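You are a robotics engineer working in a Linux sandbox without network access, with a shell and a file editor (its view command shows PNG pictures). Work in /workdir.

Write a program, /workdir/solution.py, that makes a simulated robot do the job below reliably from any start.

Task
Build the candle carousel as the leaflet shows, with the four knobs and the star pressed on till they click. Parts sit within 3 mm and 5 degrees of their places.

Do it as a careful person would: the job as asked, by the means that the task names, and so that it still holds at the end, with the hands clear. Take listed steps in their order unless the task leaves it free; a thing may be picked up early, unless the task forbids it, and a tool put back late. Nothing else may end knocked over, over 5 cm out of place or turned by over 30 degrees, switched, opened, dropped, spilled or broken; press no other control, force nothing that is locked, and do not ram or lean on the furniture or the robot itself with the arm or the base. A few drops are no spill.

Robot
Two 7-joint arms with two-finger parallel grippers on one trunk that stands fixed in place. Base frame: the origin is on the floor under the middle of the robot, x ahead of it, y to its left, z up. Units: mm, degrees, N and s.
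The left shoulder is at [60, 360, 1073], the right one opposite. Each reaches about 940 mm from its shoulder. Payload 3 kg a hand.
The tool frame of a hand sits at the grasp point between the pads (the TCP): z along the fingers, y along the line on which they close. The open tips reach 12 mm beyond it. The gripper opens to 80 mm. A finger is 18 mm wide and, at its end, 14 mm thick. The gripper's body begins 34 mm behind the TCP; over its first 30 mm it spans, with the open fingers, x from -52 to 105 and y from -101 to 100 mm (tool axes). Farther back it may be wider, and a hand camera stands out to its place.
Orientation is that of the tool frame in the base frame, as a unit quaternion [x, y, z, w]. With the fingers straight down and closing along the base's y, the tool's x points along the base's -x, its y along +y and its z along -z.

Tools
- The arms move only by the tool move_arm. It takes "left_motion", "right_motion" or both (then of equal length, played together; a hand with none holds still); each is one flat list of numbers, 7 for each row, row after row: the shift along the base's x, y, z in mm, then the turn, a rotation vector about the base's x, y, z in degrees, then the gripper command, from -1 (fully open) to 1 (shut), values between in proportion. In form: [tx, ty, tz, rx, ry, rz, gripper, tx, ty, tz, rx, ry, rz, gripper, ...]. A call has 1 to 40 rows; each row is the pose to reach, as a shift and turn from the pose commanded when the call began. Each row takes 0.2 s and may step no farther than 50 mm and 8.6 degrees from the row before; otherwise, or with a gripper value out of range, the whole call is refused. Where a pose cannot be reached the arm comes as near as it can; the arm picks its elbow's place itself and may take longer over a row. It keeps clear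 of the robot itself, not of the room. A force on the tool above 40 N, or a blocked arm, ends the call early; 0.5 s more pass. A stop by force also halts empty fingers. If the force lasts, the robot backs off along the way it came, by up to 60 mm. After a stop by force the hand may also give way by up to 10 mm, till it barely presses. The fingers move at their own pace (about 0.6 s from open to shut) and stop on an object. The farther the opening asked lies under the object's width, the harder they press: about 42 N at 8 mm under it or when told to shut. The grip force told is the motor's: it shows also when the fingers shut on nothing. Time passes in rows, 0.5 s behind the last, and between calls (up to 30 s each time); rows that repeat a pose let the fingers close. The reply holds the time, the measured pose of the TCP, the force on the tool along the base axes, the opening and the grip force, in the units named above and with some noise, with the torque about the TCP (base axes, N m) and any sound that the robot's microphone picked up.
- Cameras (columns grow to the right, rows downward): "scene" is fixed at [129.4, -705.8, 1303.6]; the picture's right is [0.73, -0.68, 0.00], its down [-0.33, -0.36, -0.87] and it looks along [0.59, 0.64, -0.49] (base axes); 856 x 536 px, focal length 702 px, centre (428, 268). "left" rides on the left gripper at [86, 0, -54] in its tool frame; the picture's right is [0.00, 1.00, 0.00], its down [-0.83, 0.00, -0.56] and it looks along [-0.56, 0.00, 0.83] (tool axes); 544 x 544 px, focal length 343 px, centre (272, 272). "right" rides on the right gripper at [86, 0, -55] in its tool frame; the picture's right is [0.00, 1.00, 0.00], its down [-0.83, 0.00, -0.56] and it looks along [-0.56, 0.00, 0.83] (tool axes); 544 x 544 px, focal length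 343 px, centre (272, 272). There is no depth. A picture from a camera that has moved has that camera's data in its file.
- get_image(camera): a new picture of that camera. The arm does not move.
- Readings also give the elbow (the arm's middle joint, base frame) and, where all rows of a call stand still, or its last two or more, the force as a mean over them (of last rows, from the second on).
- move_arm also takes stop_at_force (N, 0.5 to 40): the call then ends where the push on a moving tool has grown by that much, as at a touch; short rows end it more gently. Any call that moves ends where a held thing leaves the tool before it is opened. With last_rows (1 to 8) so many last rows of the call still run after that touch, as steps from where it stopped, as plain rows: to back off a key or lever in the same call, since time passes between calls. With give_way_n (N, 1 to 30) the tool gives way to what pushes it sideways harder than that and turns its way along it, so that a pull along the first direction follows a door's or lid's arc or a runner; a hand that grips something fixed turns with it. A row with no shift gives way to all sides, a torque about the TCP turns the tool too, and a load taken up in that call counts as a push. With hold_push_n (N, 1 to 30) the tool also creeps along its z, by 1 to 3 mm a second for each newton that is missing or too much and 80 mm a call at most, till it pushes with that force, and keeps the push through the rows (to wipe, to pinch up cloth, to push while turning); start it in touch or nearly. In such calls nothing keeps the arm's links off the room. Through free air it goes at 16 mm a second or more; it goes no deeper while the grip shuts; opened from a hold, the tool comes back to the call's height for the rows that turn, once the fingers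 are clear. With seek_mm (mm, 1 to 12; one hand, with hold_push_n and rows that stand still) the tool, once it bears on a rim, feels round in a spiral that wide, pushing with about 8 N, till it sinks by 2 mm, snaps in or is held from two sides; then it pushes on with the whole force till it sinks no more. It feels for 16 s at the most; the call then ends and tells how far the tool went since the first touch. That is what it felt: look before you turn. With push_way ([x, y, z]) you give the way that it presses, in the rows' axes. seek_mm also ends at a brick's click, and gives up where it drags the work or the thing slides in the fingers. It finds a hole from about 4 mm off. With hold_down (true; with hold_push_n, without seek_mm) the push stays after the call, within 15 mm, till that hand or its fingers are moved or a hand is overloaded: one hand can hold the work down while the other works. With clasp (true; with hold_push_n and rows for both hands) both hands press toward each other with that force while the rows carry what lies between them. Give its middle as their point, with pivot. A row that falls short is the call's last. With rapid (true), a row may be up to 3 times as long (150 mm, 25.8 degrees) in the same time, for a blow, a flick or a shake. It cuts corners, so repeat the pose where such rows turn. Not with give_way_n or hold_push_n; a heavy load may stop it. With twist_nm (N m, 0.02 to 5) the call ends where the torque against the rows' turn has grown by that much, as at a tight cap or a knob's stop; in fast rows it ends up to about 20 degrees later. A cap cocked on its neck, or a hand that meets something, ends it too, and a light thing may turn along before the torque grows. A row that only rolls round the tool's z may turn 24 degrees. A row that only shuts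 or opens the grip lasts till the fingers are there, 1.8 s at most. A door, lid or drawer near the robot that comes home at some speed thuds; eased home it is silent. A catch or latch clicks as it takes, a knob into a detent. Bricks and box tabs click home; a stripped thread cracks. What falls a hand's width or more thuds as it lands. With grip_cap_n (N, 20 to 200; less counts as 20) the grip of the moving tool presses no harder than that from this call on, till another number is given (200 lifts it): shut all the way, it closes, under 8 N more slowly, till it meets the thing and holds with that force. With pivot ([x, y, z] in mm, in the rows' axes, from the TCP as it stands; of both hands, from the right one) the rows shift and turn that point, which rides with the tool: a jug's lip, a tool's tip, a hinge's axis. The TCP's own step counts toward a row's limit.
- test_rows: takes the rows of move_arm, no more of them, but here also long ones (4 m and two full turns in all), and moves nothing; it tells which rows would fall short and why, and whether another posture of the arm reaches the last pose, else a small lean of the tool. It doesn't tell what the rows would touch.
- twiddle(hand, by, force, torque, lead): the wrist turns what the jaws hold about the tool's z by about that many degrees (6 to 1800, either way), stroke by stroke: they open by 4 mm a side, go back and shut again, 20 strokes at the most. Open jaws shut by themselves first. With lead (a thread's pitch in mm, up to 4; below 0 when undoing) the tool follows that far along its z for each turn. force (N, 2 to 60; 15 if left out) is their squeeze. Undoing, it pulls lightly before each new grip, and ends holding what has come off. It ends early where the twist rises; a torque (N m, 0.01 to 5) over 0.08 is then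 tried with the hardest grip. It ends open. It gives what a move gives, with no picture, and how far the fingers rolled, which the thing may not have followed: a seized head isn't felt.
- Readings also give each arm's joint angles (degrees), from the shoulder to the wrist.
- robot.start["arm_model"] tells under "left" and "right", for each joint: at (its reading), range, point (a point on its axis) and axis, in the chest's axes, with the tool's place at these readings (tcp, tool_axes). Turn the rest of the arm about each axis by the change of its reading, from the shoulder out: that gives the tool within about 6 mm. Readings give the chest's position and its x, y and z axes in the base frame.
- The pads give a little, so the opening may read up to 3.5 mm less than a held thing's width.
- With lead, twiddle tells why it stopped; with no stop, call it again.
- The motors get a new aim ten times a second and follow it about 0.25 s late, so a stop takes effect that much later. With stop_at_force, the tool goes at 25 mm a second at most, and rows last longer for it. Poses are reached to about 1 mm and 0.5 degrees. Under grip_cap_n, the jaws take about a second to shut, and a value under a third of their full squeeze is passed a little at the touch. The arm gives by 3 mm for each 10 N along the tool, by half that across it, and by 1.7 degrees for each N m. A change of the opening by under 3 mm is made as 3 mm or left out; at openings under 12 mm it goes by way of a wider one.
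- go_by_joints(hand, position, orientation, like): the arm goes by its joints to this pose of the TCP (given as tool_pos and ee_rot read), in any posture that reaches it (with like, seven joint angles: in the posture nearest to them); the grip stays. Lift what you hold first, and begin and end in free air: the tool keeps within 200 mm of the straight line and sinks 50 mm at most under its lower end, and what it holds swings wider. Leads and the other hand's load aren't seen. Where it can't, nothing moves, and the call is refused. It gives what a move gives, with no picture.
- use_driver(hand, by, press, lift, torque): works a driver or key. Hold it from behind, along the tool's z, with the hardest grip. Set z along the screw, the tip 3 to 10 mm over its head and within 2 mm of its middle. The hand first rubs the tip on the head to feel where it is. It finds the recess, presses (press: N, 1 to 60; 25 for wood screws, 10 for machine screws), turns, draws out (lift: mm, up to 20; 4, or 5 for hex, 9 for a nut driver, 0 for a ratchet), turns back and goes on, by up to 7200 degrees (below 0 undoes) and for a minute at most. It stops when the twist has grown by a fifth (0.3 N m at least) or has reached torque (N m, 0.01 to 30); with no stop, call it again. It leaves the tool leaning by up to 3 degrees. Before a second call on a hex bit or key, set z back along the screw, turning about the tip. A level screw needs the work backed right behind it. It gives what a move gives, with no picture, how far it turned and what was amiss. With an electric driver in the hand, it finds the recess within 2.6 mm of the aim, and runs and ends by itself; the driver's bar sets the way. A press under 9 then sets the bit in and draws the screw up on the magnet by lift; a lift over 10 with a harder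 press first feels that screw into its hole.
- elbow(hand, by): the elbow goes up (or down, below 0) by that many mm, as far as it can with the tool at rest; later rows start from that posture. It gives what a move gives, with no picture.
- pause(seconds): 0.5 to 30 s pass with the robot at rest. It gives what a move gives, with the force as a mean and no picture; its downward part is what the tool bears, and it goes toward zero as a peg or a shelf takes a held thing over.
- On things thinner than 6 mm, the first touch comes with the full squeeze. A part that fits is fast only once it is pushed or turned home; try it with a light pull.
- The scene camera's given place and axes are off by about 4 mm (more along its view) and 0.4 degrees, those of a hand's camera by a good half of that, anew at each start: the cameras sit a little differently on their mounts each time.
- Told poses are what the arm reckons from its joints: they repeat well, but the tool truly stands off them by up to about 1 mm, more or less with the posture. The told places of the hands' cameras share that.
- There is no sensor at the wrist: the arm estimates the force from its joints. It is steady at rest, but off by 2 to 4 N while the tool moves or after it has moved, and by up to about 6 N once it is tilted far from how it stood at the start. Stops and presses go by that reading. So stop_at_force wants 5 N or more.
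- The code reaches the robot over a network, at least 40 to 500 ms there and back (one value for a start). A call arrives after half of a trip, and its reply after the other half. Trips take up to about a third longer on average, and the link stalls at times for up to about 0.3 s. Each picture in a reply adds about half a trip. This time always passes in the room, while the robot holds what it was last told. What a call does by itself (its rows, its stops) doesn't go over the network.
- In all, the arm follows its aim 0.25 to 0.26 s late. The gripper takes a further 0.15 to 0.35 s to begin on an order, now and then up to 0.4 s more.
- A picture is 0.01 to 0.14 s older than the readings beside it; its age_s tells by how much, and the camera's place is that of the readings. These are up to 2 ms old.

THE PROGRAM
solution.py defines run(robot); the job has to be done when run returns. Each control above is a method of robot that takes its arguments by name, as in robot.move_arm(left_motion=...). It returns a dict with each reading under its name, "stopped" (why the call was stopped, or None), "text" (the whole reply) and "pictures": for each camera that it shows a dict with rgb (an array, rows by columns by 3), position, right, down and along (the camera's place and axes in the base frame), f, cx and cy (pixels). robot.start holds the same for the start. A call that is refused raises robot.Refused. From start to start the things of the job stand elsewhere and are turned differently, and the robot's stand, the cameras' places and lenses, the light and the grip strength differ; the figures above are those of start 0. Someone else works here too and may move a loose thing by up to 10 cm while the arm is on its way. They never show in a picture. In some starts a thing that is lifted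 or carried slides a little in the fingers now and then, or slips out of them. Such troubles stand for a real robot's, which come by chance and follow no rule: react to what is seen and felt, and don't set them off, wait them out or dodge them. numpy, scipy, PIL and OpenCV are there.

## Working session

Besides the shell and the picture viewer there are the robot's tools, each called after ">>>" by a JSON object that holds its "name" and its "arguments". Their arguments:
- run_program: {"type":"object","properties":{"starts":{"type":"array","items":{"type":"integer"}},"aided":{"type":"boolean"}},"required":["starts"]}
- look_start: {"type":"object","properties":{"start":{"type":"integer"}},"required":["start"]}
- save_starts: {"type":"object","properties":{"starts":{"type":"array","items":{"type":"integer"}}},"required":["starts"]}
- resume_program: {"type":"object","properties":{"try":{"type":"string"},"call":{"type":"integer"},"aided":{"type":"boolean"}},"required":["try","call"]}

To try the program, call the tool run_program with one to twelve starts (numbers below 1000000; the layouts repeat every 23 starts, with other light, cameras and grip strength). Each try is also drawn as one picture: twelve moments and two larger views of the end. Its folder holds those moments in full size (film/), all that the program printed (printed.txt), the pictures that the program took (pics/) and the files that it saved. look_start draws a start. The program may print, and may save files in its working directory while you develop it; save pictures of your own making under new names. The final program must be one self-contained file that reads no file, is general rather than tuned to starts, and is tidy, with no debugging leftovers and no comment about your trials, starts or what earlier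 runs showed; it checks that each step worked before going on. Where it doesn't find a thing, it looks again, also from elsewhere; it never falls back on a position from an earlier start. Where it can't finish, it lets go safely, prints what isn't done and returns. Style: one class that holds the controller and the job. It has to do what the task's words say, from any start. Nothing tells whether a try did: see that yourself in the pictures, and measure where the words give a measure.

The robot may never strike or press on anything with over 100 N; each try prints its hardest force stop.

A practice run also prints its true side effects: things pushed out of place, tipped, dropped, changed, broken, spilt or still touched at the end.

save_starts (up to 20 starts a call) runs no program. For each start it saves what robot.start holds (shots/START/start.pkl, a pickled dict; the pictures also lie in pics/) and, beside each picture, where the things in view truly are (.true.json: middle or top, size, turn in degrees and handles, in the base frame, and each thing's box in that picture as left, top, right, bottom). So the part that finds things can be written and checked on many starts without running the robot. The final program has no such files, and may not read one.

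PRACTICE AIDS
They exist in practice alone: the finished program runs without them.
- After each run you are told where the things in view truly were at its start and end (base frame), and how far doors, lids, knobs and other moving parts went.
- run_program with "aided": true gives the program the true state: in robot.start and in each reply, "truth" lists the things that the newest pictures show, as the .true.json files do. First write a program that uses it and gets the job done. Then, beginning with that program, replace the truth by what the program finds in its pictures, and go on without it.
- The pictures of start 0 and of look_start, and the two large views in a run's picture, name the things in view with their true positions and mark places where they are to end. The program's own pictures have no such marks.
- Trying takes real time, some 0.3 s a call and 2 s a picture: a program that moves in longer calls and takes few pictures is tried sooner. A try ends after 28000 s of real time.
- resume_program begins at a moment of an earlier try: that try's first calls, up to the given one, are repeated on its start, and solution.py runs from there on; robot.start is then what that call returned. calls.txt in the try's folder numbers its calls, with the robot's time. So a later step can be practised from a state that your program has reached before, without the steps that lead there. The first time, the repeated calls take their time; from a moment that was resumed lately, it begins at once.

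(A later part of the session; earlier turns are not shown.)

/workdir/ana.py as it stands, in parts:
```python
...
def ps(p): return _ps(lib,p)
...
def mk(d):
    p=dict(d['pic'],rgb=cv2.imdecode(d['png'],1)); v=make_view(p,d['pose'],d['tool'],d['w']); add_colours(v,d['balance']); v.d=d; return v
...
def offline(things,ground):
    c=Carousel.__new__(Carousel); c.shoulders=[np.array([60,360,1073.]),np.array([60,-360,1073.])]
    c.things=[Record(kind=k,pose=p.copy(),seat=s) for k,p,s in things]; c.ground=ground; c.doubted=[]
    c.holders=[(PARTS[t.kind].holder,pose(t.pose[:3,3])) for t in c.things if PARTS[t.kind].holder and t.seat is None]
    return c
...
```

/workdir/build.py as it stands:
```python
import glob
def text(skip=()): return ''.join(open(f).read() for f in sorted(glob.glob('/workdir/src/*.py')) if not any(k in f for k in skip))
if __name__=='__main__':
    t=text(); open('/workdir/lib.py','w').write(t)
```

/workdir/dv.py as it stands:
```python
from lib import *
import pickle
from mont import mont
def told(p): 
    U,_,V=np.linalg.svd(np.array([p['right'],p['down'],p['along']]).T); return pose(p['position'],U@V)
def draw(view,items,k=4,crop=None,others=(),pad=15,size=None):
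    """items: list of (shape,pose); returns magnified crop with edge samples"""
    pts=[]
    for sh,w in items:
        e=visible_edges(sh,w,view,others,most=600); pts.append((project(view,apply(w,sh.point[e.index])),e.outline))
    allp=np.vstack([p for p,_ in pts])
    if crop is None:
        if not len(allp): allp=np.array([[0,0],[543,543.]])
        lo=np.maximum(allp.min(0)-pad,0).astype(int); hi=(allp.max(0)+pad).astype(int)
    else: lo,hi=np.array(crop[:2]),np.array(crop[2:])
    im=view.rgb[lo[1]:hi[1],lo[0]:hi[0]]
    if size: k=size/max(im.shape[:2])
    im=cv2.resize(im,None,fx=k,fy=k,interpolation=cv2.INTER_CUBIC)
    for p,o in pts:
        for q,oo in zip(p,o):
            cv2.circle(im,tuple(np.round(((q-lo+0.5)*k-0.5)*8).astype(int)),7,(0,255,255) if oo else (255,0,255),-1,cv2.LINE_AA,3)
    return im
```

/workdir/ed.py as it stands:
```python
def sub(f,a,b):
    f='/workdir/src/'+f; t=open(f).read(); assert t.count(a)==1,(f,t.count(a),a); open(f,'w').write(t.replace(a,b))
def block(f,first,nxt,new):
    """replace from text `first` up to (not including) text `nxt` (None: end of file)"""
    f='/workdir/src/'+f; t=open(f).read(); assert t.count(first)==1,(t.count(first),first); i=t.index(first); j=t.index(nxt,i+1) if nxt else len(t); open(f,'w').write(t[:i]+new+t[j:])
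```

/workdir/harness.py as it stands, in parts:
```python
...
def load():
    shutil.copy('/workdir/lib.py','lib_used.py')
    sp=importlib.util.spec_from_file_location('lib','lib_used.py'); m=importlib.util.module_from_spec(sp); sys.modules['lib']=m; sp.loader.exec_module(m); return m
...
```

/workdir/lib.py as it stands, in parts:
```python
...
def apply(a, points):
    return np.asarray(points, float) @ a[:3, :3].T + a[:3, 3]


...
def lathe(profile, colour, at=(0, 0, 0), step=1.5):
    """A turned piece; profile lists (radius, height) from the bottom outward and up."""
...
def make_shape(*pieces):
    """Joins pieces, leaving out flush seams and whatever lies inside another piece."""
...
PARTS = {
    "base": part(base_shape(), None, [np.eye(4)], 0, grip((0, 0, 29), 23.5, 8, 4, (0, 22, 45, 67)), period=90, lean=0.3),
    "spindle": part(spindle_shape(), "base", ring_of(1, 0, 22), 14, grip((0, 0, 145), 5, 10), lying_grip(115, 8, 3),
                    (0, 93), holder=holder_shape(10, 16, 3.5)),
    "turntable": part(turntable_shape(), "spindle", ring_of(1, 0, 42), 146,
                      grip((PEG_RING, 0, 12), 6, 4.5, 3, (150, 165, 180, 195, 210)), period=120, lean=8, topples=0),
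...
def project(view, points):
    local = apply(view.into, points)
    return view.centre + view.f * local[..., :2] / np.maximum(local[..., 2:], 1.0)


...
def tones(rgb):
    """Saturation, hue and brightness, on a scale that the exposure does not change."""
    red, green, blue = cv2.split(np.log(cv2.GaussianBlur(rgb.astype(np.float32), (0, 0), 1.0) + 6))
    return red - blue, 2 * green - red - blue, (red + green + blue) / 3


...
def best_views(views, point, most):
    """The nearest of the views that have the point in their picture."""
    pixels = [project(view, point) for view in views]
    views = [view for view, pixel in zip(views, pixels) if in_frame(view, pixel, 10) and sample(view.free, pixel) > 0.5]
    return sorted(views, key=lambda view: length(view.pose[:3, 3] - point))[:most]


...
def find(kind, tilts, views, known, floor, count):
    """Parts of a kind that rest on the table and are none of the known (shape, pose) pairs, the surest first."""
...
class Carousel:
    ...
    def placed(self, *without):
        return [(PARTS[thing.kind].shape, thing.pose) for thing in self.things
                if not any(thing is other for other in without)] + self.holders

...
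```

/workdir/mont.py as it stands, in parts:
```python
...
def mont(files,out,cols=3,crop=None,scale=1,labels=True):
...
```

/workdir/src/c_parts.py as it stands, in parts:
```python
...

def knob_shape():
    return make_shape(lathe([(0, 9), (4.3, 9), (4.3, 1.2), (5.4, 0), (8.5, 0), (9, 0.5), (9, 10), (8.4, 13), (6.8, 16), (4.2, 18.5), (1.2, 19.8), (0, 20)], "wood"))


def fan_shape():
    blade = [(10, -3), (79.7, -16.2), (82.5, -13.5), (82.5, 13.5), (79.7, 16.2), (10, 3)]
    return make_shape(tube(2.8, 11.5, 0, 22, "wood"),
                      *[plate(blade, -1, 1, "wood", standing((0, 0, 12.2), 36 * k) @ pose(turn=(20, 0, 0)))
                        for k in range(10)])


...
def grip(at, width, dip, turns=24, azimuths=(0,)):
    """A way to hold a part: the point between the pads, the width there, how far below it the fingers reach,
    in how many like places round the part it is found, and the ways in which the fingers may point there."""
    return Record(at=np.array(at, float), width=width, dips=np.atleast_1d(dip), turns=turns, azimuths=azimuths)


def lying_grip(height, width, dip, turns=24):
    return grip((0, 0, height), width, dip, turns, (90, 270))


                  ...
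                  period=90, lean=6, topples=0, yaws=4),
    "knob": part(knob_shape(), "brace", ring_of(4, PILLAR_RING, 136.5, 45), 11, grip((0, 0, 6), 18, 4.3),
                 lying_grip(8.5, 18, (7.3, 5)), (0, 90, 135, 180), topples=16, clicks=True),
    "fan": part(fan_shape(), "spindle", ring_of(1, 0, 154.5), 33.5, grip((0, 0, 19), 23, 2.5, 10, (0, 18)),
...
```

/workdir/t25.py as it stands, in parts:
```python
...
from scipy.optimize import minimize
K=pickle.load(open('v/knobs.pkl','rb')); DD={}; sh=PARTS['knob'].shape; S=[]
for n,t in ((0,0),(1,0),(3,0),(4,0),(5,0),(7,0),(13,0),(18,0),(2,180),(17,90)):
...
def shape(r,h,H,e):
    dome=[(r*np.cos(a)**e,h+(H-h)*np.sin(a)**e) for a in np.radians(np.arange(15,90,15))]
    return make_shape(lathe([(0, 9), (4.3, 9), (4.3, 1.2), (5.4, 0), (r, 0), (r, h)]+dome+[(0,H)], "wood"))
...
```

```bash
cd /workdir && python - <<'E'
from ed import *
block('c_parts.py','def knob_shape','def fan_shape','''def knob_shape():
    dome = [(9.6 * np.cos(a), 10.3 + 10.6 * np.sin(a)) for a in np.radians(np.arange(0, 90, 15))]
    return make_shape(lathe([(0, 9), (4.3, 9), (4.3, 1.2), (5.4, 0), (9.6, 0), *dome, (0, 20.9)], "wood"))


''')
sub('c_parts.py','grip((0, 0, 6), 18, 4.3)','grip((0, 0, 6), 19, 4.3)')
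sub('c_parts.py','lying_grip(8.5, 18, (7.3, 5))','lying_grip(8.5, 19, (7.8, 5))')
E
python build.py; grep -n "stock\|!!" runs/009_start2/log.txt | head -90; cat runs/009_start2/printed.txt | tail
```

```text
2:> take_stock   [0]
17:   stock base(712.5 48.5 741.0 | t1.0 az3 yaw84.6) seat 0
18:   stock turntable(584.8 437.9 752.5 | t13.3 az166 yaw100.8) seat None
19:   stock fan(816.4 429.3 751.0 | t0.8 az56 yaw19.0) seat None
20:   stock brace(904.1 -304.3 746.6 | t5.6 az-1 yaw41.5) seat None
21:   stock spindle(824.7 235.6 752.8 | t0.2 az178 yaw0.0) seat None
22:   stock pillar(794.5 -164.1 751.0 | t0.3 az-159 yaw-0.0) seat None
23:   stock pillar(854.3 -164.4 751.3 | t0.1 az-162 yaw-0.0) seat None
24:   stock pillar(794.9 -109.0 751.0 | t0.5 az-162 yaw-0.0) seat None
25:   stock pillar(854.2 -109.1 751.2 | t0.1 az-35 yaw0.0) seat None
26:   stock candle(699.9 -251.3 749.9 | t1.0 az-168 yaw-0.0) seat None
27:   stock candle(699.5 -119.3 749.2 | t0.3 az143 yaw0.0) seat None
28:   stock candle(699.7 -185.2 749.0 | t0.6 az-175 yaw-0.0) seat None
29:   stock candle(699.5 -317.6 749.1 | t0.3 az134 yaw0.0) seat None
30:   stock tree(659.5 331.0 748.7 | t1.2 az140 yaw0.0) seat None
31:   stock tree(617.4 201.5 748.3 | t1.8 az171 yaw0.0) seat None
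32:   stock tree(678.6 218.3 748.3 | t0.6 az163 yaw0.0) seat None
33:   stock star(769.5 242.0 758.9 | t100.9 az123 yaw-145.5) seat None
34:   stock knob(668.4 -258.0 764.3 | t155.7 az63 yaw154.1) seat None
35:   stock knob(619.6 -119.1 763.5 | t174.6 az169 yaw0.0) seat None
36:   stock knob(749.9 -115.4 764.4 | t146.3 az-41 yaw50.4) seat None
37:   stock knob(836.3 357.5 763.6 | t120.3 az-169 yaw-69.8) seat None
872:!! pick: RuntimeError('the fingers missed the knob')
873:!! advance: RuntimeError('the fingers missed the knob')
876:> take_stock   [956]
905:   stock fan(816.3 429.3 750.4 | t1.0 az60 yaw18.9) seat None
906:   stock pillar(587.1 2.6 738.1 | t0.4 az-177 yaw-0.0) seat None
907:   stock pillar(596.0 101.9 754.2 | t0.7 az-166 yaw-0.0) seat None
908:   stock pillar(685.0 -6.3 761.1 | t0.3 az173 yaw0.0) seat None
909:   stock candle(560.1 54.6 762.1 | t1.8 az168 yaw0.0) seat None
910:   stock candle(633.0 -33.1 762.4 | t0.7 az178 yaw-0.0) seat None
911:   stock candle(647.0 129.0 762.2 | t1.6 az-111 yaw-0.0) seat None
912:   stock candle(721.4 40.2 762.1 | t0.5 az169 yaw-0.0) seat None
913:   stock star(768.6 241.9 760.9 | t107.7 az121 yaw-148.3) seat None
914:   stock knob(874.1 379.5 763.6 | t107.6 az-136 yaw-36.2) seat None
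915:   stock knob(750.5 -118.3 764.7 | t159.4 az60 yaw152.9) seat None
916:   stock knob(632.4 -106.2 763.3 | t176.4 az104 yaw0.0) seat None
917:   stock knob(669.3 -257.7 764.6 | t163.9 az101 yaw-157.7) seat None
919:!! advance: RuntimeError('a base cannot be found')
921:> take_stock   [1124]
950:   stock fan(817.1 429.3 750.2 | t0.8 az59 yaw19.0) seat None
951:   stock pillar(587.3 2.4 755.9 | t0.8 az172 yaw0.0) seat None
952:   stock pillar(595.6 102.0 754.6 | t0.6 az-149 yaw-0.0) seat None
953:   stock pillar(684.9 -6.1 761.1 | t0.3 az174 yaw0.0) seat None
954:   stock candle(559.9 54.6 762.0 | t1.8 az172 yaw0.0) seat None
955:   stock candle(647.0 128.9 762.5 | t1.7 az-111 yaw-0.0) seat None
956:   stock candle(633.2 -33.0 761.7 | t1.0 az-172 yaw-0.0) seat None
957:   stock candle(720.7 40.5 762.3 | t0.3 az-50 yaw0.0) seat None
958:   stock star(769.4 241.6 759.4 | t103.5 az122 yaw-147.6) seat None
959:   stock knob(632.2 -105.7 750.8 | t2.4 az-49 yaw0.0) seat None
960:   stock knob(862.7 392.3 759.6 | t104.4 az-133 yaw-36.6) seat None
961:   stock knob(750.3 -115.9 764.0 | t154.1 az-35 yaw52.4) seat None
962:   stock knob(669.4 -258.2 764.6 | t157.2 az96 yaw-158.6) seat None
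964:!! advance: RuntimeError('a base cannot be found')
966:> take_stock   [1306]
995:   stock fan(817.2 429.3 750.0 | t0.9 az62 yaw18.9) seat None
996:   stock pillar(587.3 2.4 756.6 | t0.8 az171 yaw0.0) seat None
997:   stock pillar(595.5 101.8 754.1 | t0.4 az-160 yaw-0.0) seat None
998:   stock pillar(684.8 -6.3 761.6 | t0.3 az164 yaw0.0) seat None
999:   stock candle(559.7 54.7 761.7 | t1.6 az167 yaw0.0) seat None
1000:   stock candle(647.2 128.7 762.0 | t1.7 az-113 yaw-0.0) seat None
1001:   stock candle(633.2 -33.3 762.2 | t1.0 az164 yaw0.0) seat None
1002:   stock candle(720.6 40.4 763.1 | t0.4 az-37 yaw0.0) seat None
1003:   stock star(769.8 241.6 758.6 | t101.9 az122 yaw-147.1) seat None
1004:   stock knob(832.9 376.3 762.6 | t120.1 az-166 yaw-68.1) seat None
1005:   stock knob(875.0 379.6 763.1 | t106.3 az-135 yaw-46.5) seat None
1006:   stock knob(632.3 -106.0 763.5 | t176.5 az127 yaw0.1) seat None
1007:   stock knob(750.2 -115.7 764.4 | t151.7 az-40 yaw51.4) seat None
1009:!! advance: RuntimeError('a base cannot be found')
1011:> take_stock   [1499]
1040:   stock fan(817.2 429.3 750.2 | t0.9 az64 yaw18.9) seat None
1041:   stock pillar(587.4 2.4 756.0 | t0.9 az172 yaw0.0) seat None
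1042:   stock pillar(595.8 101.9 753.8 | t0.5 az-161 yaw-0.0) seat None
1043:   stock pillar(685.0 -6.1 761.2 | t0.3 az174 yaw0.0) seat None
1044:   stock candle(559.9 54.6 761.9 | t1.6 az168 yaw0.0) seat None
1045:   stock candle(633.3 -33.4 761.7 | t1.1 az152 yaw0.0) seat None
1046:   stock candle(646.9 128.8 762.6 | t1.6 az-106 yaw-0.0) seat None
1047:   stock candle(721.6 40.1 763.2 | t1.1 az167 yaw0.0) seat None
1048:   stock star(769.8 241.7 758.9 | t101.7 az122 yaw-146.7) seat None
1049:   stock knob(632.5 -105.9 750.5 | t1.0 az-33 yaw0.0) seat None
1050:   stock knob(867.5 387.9 759.5 | t103.5 az-134 yaw-44.4) seat None
1051:   stock knob(832.0 384.1 761.0 | t120.0 az-166 yaw-67.9) seat None
1052:   stock knob(751.8 -116.8 763.0 | t178.4 az-159 yaw-0.0) seat None
1054:!! advance: RuntimeError('a base cannot be found')
1056:> take_stock   [1694]
1085:   stock fan(817.2 429.6 750.1 | t0.8 az62 yaw19.0) seat None
1086:   stock pillar(587.3 2.3 755.6 | t0.6 az168 yaw0.0) seat None
1087:   stock pillar(595.8 102.0 753.7 | t0.3 az-146 yaw-0.0) seat None
1088:   stock candle(560.0 54.6 760.7 | t1.8 az162 yaw0.0) seat None
1089:   stock candle(647.2 129.0 762.1 | t1.8 az-105 yaw-0.0) seat None
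Hitch: the fingers missed the knob
Hitch: a base cannot be found
Hitch: a base cannot be found
Hitch: a base cannot be found
Hitch: a base cannot be found
Hitch: a base cannot be found
Hitch: the right arm did not reach its pose
Hitch: the right arm did not reach its pose
Not done: base, spindle, turntable, tree, candle, pillar, brace, knob, fan, star
```

```bash
cd /workdir && ls shots | head -30; ls shots/2 shots/2/pics; python - <<'E'
import json,glob
for f in glob.glob('/workdir/shots/2/pics/*scene*.true.json'):
    d=json.load(open(f)); print(json.dumps(d)[:3000])
E
```

```text
0
1
10
11
12
13
14
15
16
17
18
19
2
20
21
22
3
4
5
6
7
8
9
shots/2:
pics
start.pkl

shots/2/pics:
000_left.json
000_left.png
000_left.true.json
000_right.json
000_right.png
000_right.true.json
000_scene.json
000_scene.png
000_scene.true.json
{"time_s": 0.0, "things": [{"name": "carousel base", "centre": [713.0, 48.0, 758.0], "size": [202.0, 202.0, 36.0], "yaw": -95.0, "tilt": 0, "foot_top_z": [740.0, 776.0], "box": [369, 287, 477, 338]}, {"name": "steel spindle", "centre": [825.0, 235.0, 833.0], "size": [22.0, 22.0, 166.0], "yaw": -90.0, "tilt": 0, "foot_top_z": [750.0, 916.0], "box": [432, 205, 443, 275]}, {"name": "white turntable", "centre": [583.0, 438.0, 763.0], "size": [96.0, 96.0, 26.0], "yaw": -49.0, "tilt": 13, "foot_top_z": [736.0, 791.0], "box": [285, 254, 327, 274]}, {"name": "fir tree", "centre": [679.0, 218.0, 775.0], "size": [25.0, 25.0, 54.0], "yaw": 125.0, "tilt": 0, "foot_top_z": [748.0, 802.0], "box": [370, 266, 382, 292]}, {"name": "fir tree", "centre": [617.0, 201.0, 775.0], "size": [25.0, 25.0, 54.0], "yaw": 109.0, "tilt": 0, "foot_top_z": [748.0, 802.0], "box": [344, 272, 356, 299]}, {"name": "fir tree", "centre": [660.0, 331.0, 775.0], "size": [25.0, 25.0, 54.0], "yaw":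 149.0, "tilt": 0, "foot_top_z": [748.0, 802.0], "box": [345, 253, 357, 278]}, {"name": "turned pillar", "centre": [855.0, -110.0, 814.0], "size": [18.0, 18.0, 128.0], "yaw": -90.0, "tilt": 0, "foot_top_z": [750.0, 878.0], "box": [526, 264, 539, 328]}, {"name": "turned pillar", "centre": [855.0, -165.0, 814.0], "size": [18.0, 18.0, 128.0], "yaw": -90.0, "tilt": 0, "foot_top_z": [750.0, 878.0], "box": [543, 272, 557, 339]}, {"name": "turned pillar", "centre": [795.0, -110.0, 814.0], "size": [18.0, 18.0, 128.0], "yaw": -90.0, "tilt": 0, "foot_top_z": [750.0, 878.0], "box": [496, 267, 509, 332]}, {"name": "turned pillar", "centre": [795.0, -165.0, 814.0], "size": [18.0, 18.0, 128.0], "yaw": -90.0, "tilt": 0, "foot_top_z": [750.0, 878.0], "box": [512, 276, 525, 344]}, {"name": "red cross brace", "centre": [905.0, -305.0, 754.0], "size": [164.0, 164.0, 16.0], "yaw": -138.0, "tilt": 5, "foot_top_z": [735.0, 773.0], "box": [571, 354, 676, 392]}, {"name": "little red candle", "centre": [700.0, -120.0, 778.0], "size": [14.0, 14.0, 60.0], "yaw": -90.0, "tilt": 0, "foot_top_z": [748.0, 808.0], "box": [450, 311, 459, 343]}, {"name": "little red candle", "centre": [700.0, -186.0, 778.0], "size": [14.0, 14.0, 60.0], "yaw": -90.0, "tilt": 0, "foot_top_z": [748.0, 808.0], "box": [468, 326, 477, 358]}, {"name": "little red candle", "centre": [700.0, -252.0, 778.0], "size": [14.0, 14.0, 60.0], "yaw": -90.0, "tilt": 0, "foot_top_z": [748.0, 808.0], "box": [487, 339, 497, 374]}, {"name": "little red candle", "centre": [700.0, -318.0, 778.0], "size": [14.0, 14.0, 60.0], "yaw": -90.0, "tilt": 0, "foot_top_z": [748.0, 808.0], "box": [508, 356, 519, 392]}, {"name": "fan wheel", "centre": [818.0, 429.0, 759.0], "size": [166.0, 165.0, 22.0], "yaw": -125.0, "tilt": 1, "foot_top_z": [746.0, 772.0],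 "box": [367, 243, 436, 265]}]}
```

```bash
cd /workdir && cat > t26.py <<'E'
"""offline re-survey of knobs & star with the present lib"""
from ana import *
for r in sys.argv[1:]:
    D=load(r); things,ground=D.stocks[0]
    raw=[]
    for d in D.raw:
        if 'take_stock' not in d['stack']: break
        raw.append(d)
    V=[mk(d) for d in raw]
    c=offline([t for t in things if t[0] not in('knob','star')],ground); c.holders=[]
    print(r,len(V))
    for kind in('star','knob'):
        t=time.time(); this=PARTS[kind]
        F=find(kind,this.tilts,V,c.placed(),ground.floor,len(this.seats))
        for f in F: print('  ',kind,ps(f.pose),'share %.2f trust %.2f score %.0f'%(f.share,f.trust,f.score))
        c.things+=[Record(kind=kind,pose=f.pose,seat=None) for f in F[:len(this.seats)]]
E
python t26.py 009_start2 009_start2301 009_start2305 & python t26.py 009_start2308 009_start2319 009_start2322 > v/o2.txt; wait; cat v/o2.txt
```

```text
009_start2 12
   star (769.5 242.0 758.9 | t100.9 az123 yaw-145.5) share 0.33 trust 0.91 score 30
   knob (619.4 -119.1 749.7 | t0.2 az159 yaw0.0) share 0.73 trust 1.54 score 132
   knob (751.7 -117.2 749.8 | t1.0 az134 yaw0.0) share 0.70 trust 1.48 score 119
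   knob (669.5 -256.3 749.7 | t0.9 az-107 yaw-0.0) share 0.70 trust 1.47 score 123
   knob (828.5 347.5 759.3 | t82.5 az95 yaw-175.5) share 0.75 trust 1.14 score 61
   knob (578.9 -210.3 738.7 | t0.4 az150 yaw-0.0) share 0.36 trust 0.90 score 8
   knob (959.0 -80.7 776.2 | t114.2 az100 yaw-179.6) share 0.55 trust 0.90 score 73
009_start2301 12
   star (645.1 124.4 758.9 | t101.7 az-177 yaw-90.3) share 0.28 trust 0.77 score -17
   knob (625.3 -241.5 749.6 | t0.5 az-127 yaw-0.0) share 0.76 trust 1.51 score 135
   knob (715.7 -235.4 749.4 | t0.7 az-111 yaw-0.0) share 0.59 trust 1.18 score 88
   knob (571.8 -414.8 758.1 | t156.3 az13 yaw103.3) share 0.45 trust 1.15 score 44
   knob (668.5 -230.8 756.2 | t89.1 az88 yaw178.3) share 0.43 trust 1.08 score 56
   knob (959.8 -239.1 772.7 | t113.4 az-115 yaw-18.1) share 0.61 trust 1.03 score 77
   knob (814.7 249.8 760.3 | t108.3 az153 yaw-114.7) share 0.67 trust 1.03 score 46
009_start2305 12
   star (732.0 196.3 758.6 | t101.3 az145 yaw-124.2) share 0.39 trust 0.94 score 85
   knob (661.9 -347.0 749.0 | t2.1 az119 yaw0.0) share 0.69 trust 1.47 score 124
   knob (677.9 -83.5 749.5 | t1.1 az-87 yaw0.0) share 0.57 trust 1.26 score 89
   knob (627.0 -84.8 749.3 | t1.5 az-118 yaw-0.0) share 0.57 trust 1.24 score 92
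   knob (559.9 -215.3 761.2 | t178.2 az10 yaw-0.0) share 0.56 trust 1.23 score 109
   knob (960.0 -89.3 767.2 | t102.0 az120 yaw-149.8) share 0.56 trust 0.94 score 61
   knob (517.4 -413.0 751.3 | t58.1 az-91 yaw-0.4) share 0.28 trust 0.66 score -4
   knob (606.3 497.5 751.9 | t115.4 az171 yaw-99.9) share 0.27 trust 0.61 score -6
009_start2308 12
   star (670.3 268.5 758.7 | t102.0 az76 yaw167.6) share 0.32 trust 0.85 score 18
   knob (640.0 -170.7 749.0 | t0.1 az-105 yaw-0.0) share 0.73 trust 1.54 score 145
   knob (665.3 -75.7 748.4 | t0.9 az97 yaw0.0) share 0.63 trust 1.37 score 111
   knob (755.8 -107.5 761.3 | t178.7 az-7 yaw0.0) share 0.44 trust 1.22 score 73
   knob (574.4 -214.0 740.7 | t1.5 az164 yaw0.0) share 0.37 trust 0.92 score 17
   knob (519.2 -414.6 748.0 | t58.1 az-90 yaw-0.4) share 0.35 trust 0.74 score 12
   knob (516.6 -404.0 765.0 | t58.1 az-91 yaw-0.4) share 0.35 trust 0.73 score 11
009_start2319 12
   star (694.6 365.8 753.6 | t89.9 az160 yaw-110.1) share 0.23 trust 0.75 score -63
   knob (644.5 -282.5 749.3 | t0.2 az-88 yaw0.0) share 0.62 trust 1.42 score 106
   knob (665.6 -22.3 749.9 | t88.9 az87 yaw177.0) share 0.53 trust 1.21 score 91
   knob (577.0 -21.2 741.3 | t1.9 az-132 yaw-0.0) share 0.42 trust 1.11 score 30
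   knob (581.4 -238.3 758.3 | t110.7 az-178 yaw-91.3) share 0.36 trust 1.03 score 24
   knob (582.2 475.2 759.7 | t109.6 az180 yaw-82.5) share 0.37 trust 0.71 score 17
   knob (534.3 -443.9 745.3 | t82.2 az24 yaw114.1) share 0.25 trust 0.60 score -10
009_start2322 12
   star (741.0 382.3 760.6 | t111.2 az19 yaw113.2) share 0.26 trust 0.75 score -37
   knob (660.0 -160.5 749.8 | t0.4 az122 yaw0.0) share 0.53 trust 1.32 score 75
   knob (583.5 -317.9 752.1 | t109.6 az-177 yaw-89.9) share 0.30 trust 0.94 score -0
   knob (578.9 -42.3 741.7 | t1.7 az156 yaw0.0) share 0.30 trust 0.93 score -0
   knob (577.1 -191.8 739.4 | t1.4 az-166 yaw-0.0) share 0.29 trust 0.80 score -2
   knob (517.4 -542.6 753.3 | t69.0 az-90 yaw3.8) share 0.43 trust 0.74 score 18
   knob (596.5 -268.0 749.8 | t111.5 az177 yaw-94.9) share 0.31 trust 0.62 score 3
```

```bash
cd /workdir && cat dv.py | head -60; cat mont.py; cat > t27.py <<'E'
from ana import *
def crop(v,p,half=26,size=200):
    q=project(v,np.array(p,float)); d=apply(v.into,np.array(p,float))[2]; r=half*v.f/d
    M=np.array([[2*r/size,0,q[0]-r],[0,2*r/size,q[1]-r]])
    return cv2.warpAffine(v.rgb,M,(size,size),flags=cv2.INTER_CUBIC|cv2.WARP_INVERSE_MAP)
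def stockviews(r):
    D=load(r); raw=[]
    for d in D.raw:
        if 'take_stock' not in d['stack']: break
        raw.append(d)
    return D,[mk(d) for d in raw]
if __name__=='__main__':
    ims=[]
    for r,pts in (('009_start2',[(579,-210,750),(828,347,759)]),('009_start2301',[(572,-412,752),(668,-240,756)]),('009_start2319',[(577,-21,750),(581,-238,752)]),('009_start2322',[(577,-318,750),(579,-42,750),(577,-192,750),(590,-268,750)])):
        D,V=stockviews(r)
        for p in pts:
            B=best_views(V,np.array(p,float),3); ims+=[crop(v,p) for v in B]+[np.zeros((200,200,3),np.uint8)]*(3-len(B))
    mont(ims,'v/m.png',6)
E
python t27.py
```

```text
from lib import *
import pickle
from mont import mont
def told(p): 
    U,_,V=np.linalg.svd(np.array([p['right'],p['down'],p['along']]).T); return pose(p['position'],U@V)
def draw(view,items,k=4,crop=None,others=(),pad=15,size=None):
    """items: list of (shape,pose); returns magnified crop with edge samples"""
    pts=[]
    for sh,w in items:
        e=visible_edges(sh,w,view,others,most=600); pts.append((project(view,apply(w,sh.point[e.index])),e.outline))
    allp=np.vstack([p for p,_ in pts])
    if crop is None:
        if not len(allp): allp=np.array([[0,0],[543,543.]])
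        lo=np.maximum(allp.min(0)-pad,0).astype(int); hi=(allp.max(0)+pad).astype(int)
    else: lo,hi=np.array(crop[:2]),np.array(crop[2:])
    im=view.rgb[lo[1]:hi[1],lo[0]:hi[0]]
    if size: k=size/max(im.shape[:2])
    im=cv2.resize(im,None,fx=k,fy=k,interpolation=cv2.INTER_CUBIC)
    for p,o in pts:
        for q,oo in zip(p,o):
            cv2.circle(im,tuple(np.round(((q-lo+0.5)*k-0.5)*8).astype(int)),7,(0,255,255) if oo else (255,0,255),-1,cv2.LINE_AA,3)
    return im
import sys
from PIL import Image, ImageDraw
def mont(files,out,cols=3,crop=None,scale=1,labels=True):
    ims=[]
    for f in files:
        im=Image.open(f).convert('RGB') if isinstance(f,str) else Image.fromarray(f)
        if crop: im=im.crop(crop)
        if scale!=1: im=im.resize((int(im.width*scale),int(im.height*scale)),Image.LANCZOS)
        if labels and isinstance(f,str): ImageDraw.Draw(im).text((3,3),'/'.join(f.split('/')[-3:]),fill=(255,255,0))
        ims.append(im)
    w=max(i.width for i in ims);h=max(i.height for i in ims)
    rows=(len(ims)+cols-1)//cols
    W=Image.new('RGB',(w*min(cols,len(ims)),h*rows))
    for j,i in enumerate(ims): W.paste(i,((j%cols)*w,(j//cols)*h))
    W.save(out)
if __name__=='__main__':
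    import argparse
    a=argparse.ArgumentParser();a.add_argument('f',nargs='+');a.add_argument('-o',default='v/m.png');a.add_argument('-c',type=int,default=3);a.add_argument('-s',type=float,default=1);a.add_argument('-x')
    a=a.parse_args()
    mont(a.f,a.o,a.c,tuple(map(int,a.x.split(','))) if a.x else None,a.s)
```

View /workdir/v/m.png

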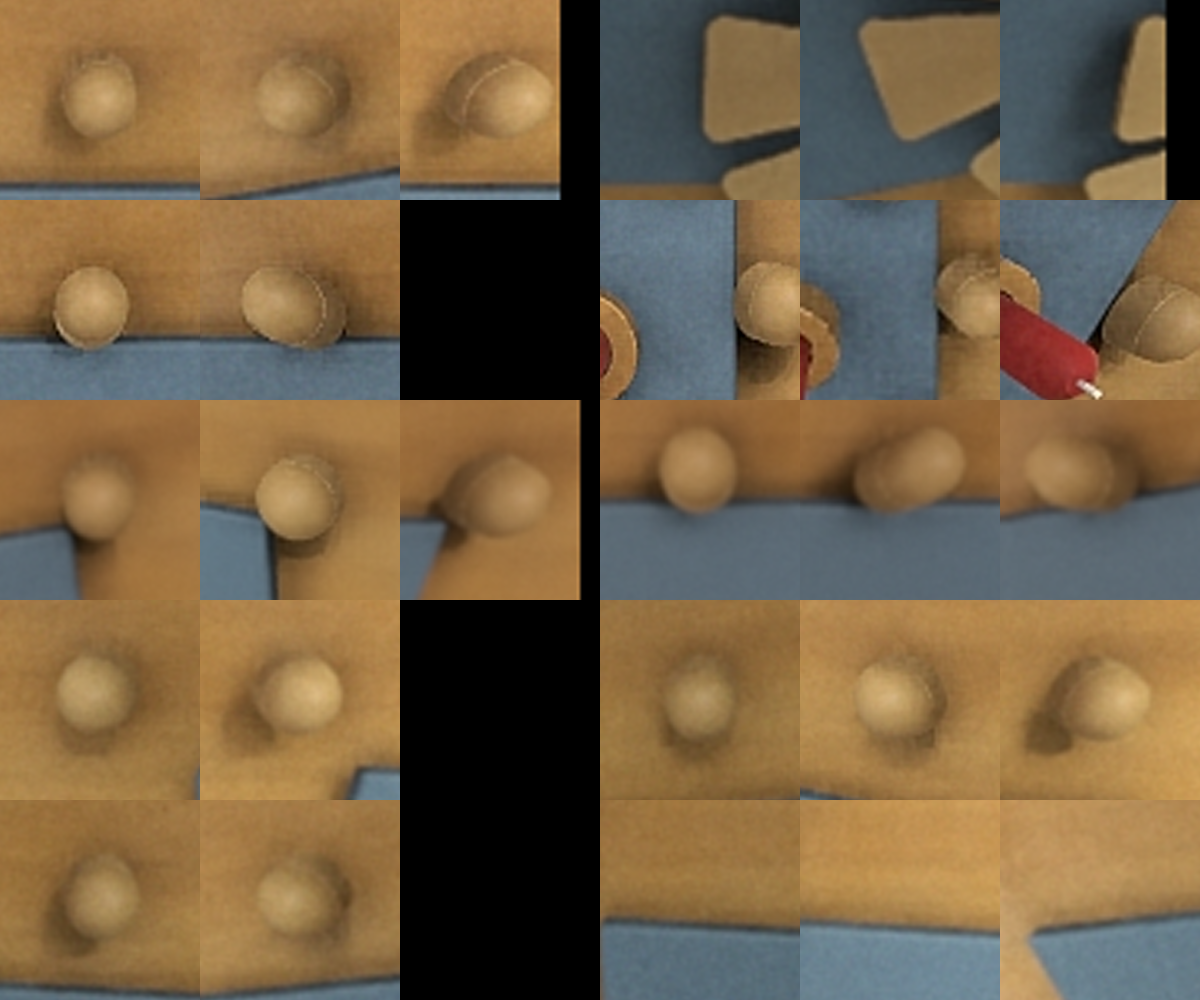

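```bash
cd /workdir && cat > t28.py <<'E'
from t27 import *
K=pickle.load(open('v/knobs.pkl','rb'))
for n,(r,vs,p,s) in enumerate(K): print(n,r,vs,ps(p),np.round(s,2))
def cr(v,img,p,half=24,size=150):
    q=project(v,np.array(p,float)); d=apply(v.into,np.array(p,float))[2]; r=half*v.f/d
    M=np.array([[2*r/size,0,q[0]-r],[0,2*r/size,q[1]-r]])
    return cv2.warpAffine(img,M,(size,size),flags=cv2.INTER_LINEAR|cv2.WARP_INVERSE_MAP)
def g(a): return cv2.cvtColor(np.clip(a*255,0,255).astype(np.uint8),cv2.COLOR_GRAY2RGB)
ims=[];DD={}
sel=[n for n,(r,vs,p,s) in enumerate(K) if apply(p,PARTS['knob'].shape.middle)[2]<756 or apply(p,PARTS['knob'].shape.middle)[0]<590][:8]
print(sel)
for n in sel:
    r,vs,p,s=K[n]; D=DD.get(r) or load(r); DD[r]=D; c=apply(p,PARTS['knob'].shape.middle)
    for j in vs:
        v=mk(D.raw[j]); S,H,B=tones(v.rgb); b=D.raw[j]['balance']
        S=0.73+(S-b.table[0])*b.gain
        ims+=[cr(v,v.rgb,c),g((cr(v,S,c)-0.35)/0.55),g((cr(v,B,c)-np.median(cr(v,B,c)))/0.9+0.5),g(cr(v,v.colours[COLOURS.index('wood')],c))]
mont(ims,'v/m.png',8)
E
python t28.py
```

```text
0 009_start2 [75, 76] (619.6 -119.1 763.5 | t174.6 az169 yaw0.0) []
1 009_start2305 [12, 13] (661.7 -346.8 749.6 | t0.9 az92 yaw-0.0) []
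2 009_start2305 [14, 15] (559.8 -215.2 761.7 | t174.0 az-9 yaw0.0) []
3 009_start2305 [16, 17] (626.9 -85.2 750.0 | t1.1 az178 yaw0.0) []
4 009_start2305 [18, 19] (678.0 -83.9 763.7 | t176.7 az174 yaw0.0) []
5 009_start2308 [12, 13] (639.8 -170.8 749.9 | t0.6 az45 yaw-0.0) []
6 009_start2308 [14, 15] (754.8 -105.9 762.9 | t153.2 az-49 yaw48.7) []
7 009_start2308 [16, 17] (674.6 -76.5 756.8 | t98.0 az176 yaw-93.8) []
8 009_start2308 [18] (966.6 -64.0 766.1 | t99.2 az-122 yaw-31.0) []
9 009_start2301 [12, 13] (625.5 -242.0 763.5 | t173.0 az120 yaw-154.0) []
10 009_start2301 [14, 15] (570.7 -414.9 759.3 | t151.4 az20 yaw105.0) []
11 009_start2301 [16, 17] (668.5 -230.5 755.7 | t87.1 az90 yaw179.7) []
12 009_start2301 [18, 19] (715.5 -236.1 763.1 | t179.3 az158 yaw0.0) []
13 009_start2322 [12, 13] (659.6 -159.2 764.7 | t161.4 az-82 yaw2.2) []
14 009_start2322 [14, 15] (574.3 -318.6 755.6 | t174.4 az-12 yaw0.0) []
15 009_start2322 [16, 17] (586.2 -41.6 754.8 | t109.0 az-178 yaw-90.2) []
16 009_start2322 [18, 19] (576.5 -191.8 740.4 | t1.3 az-119 yaw-0.0) []
17 009_start2319 [12, 13] (665.3 -22.4 750.1 | t87.9 az87 yaw176.8) []
18 009_start2319 [14, 15] (644.4 -282.5 749.9 | t0.5 az-66 yaw0.0) []
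19 009_start2319 [16, 17] (580.8 -238.0 758.7 | t110.7 az-178 yaw-80.1) []
20 009_start2319 [18, 19] (576.7 -21.5 755.9 | t176.9 az-119 yaw-0.0) []
[0, 2, 4, 6, 7, 9, 10, 12]
```

View /workdir/v/m.png

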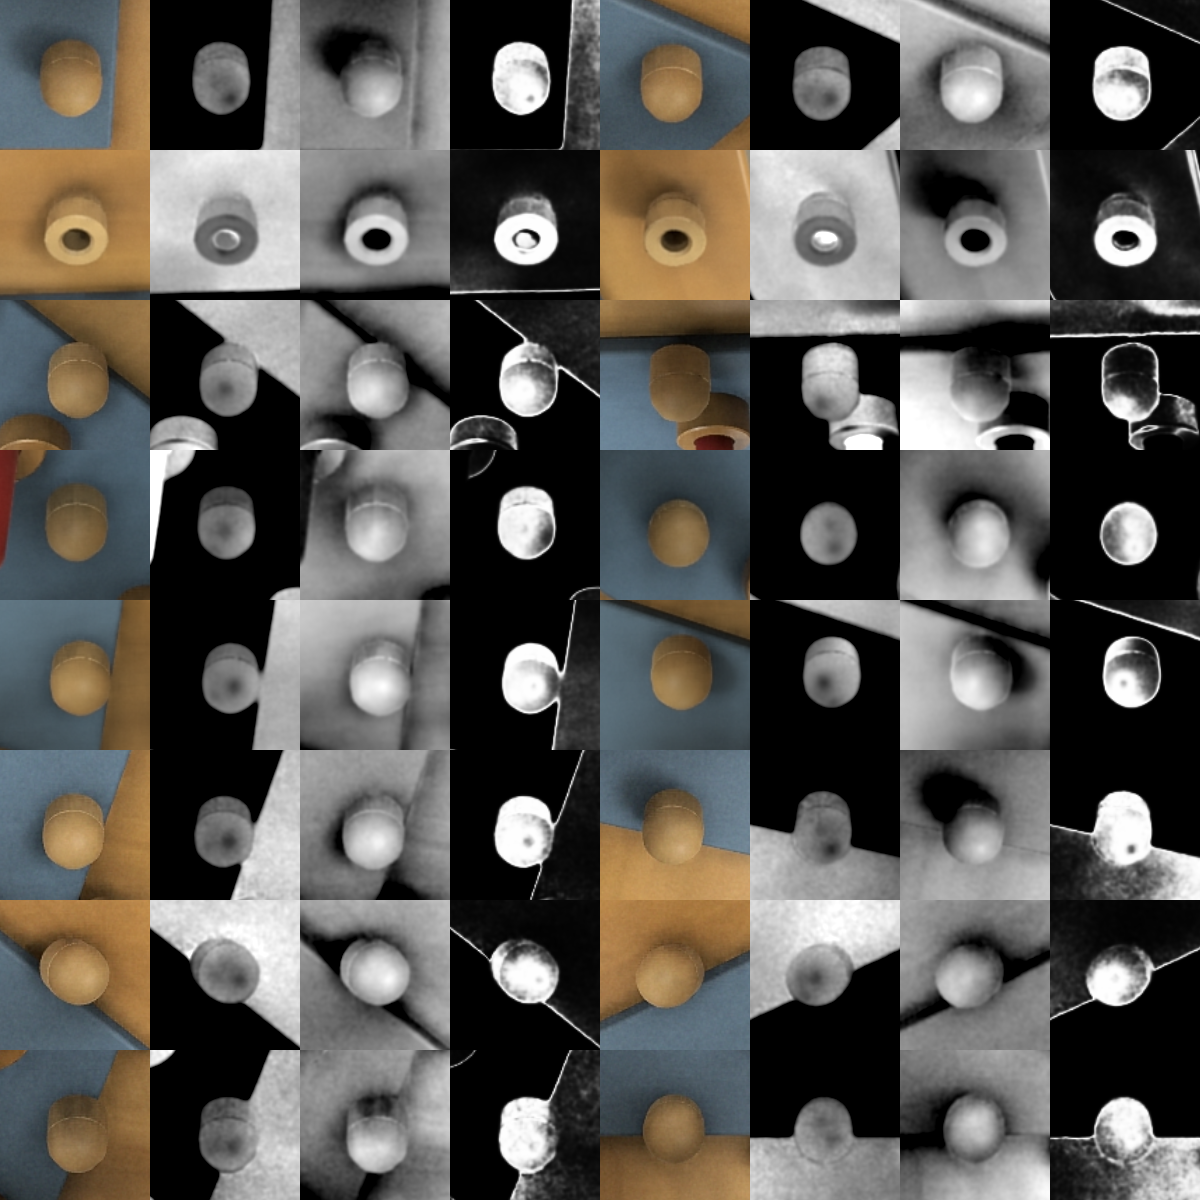

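```bash
cd /workdir && sed -i 's/^sel=.*/sel=[11,14,15,16,17,19,20]/; s/^for n,(r,vs,p,s) in enumerate(K): print.*//' t28.py && python t28.py
```

```text
[11, 14, 15, 16, 17, 19, 20]
```

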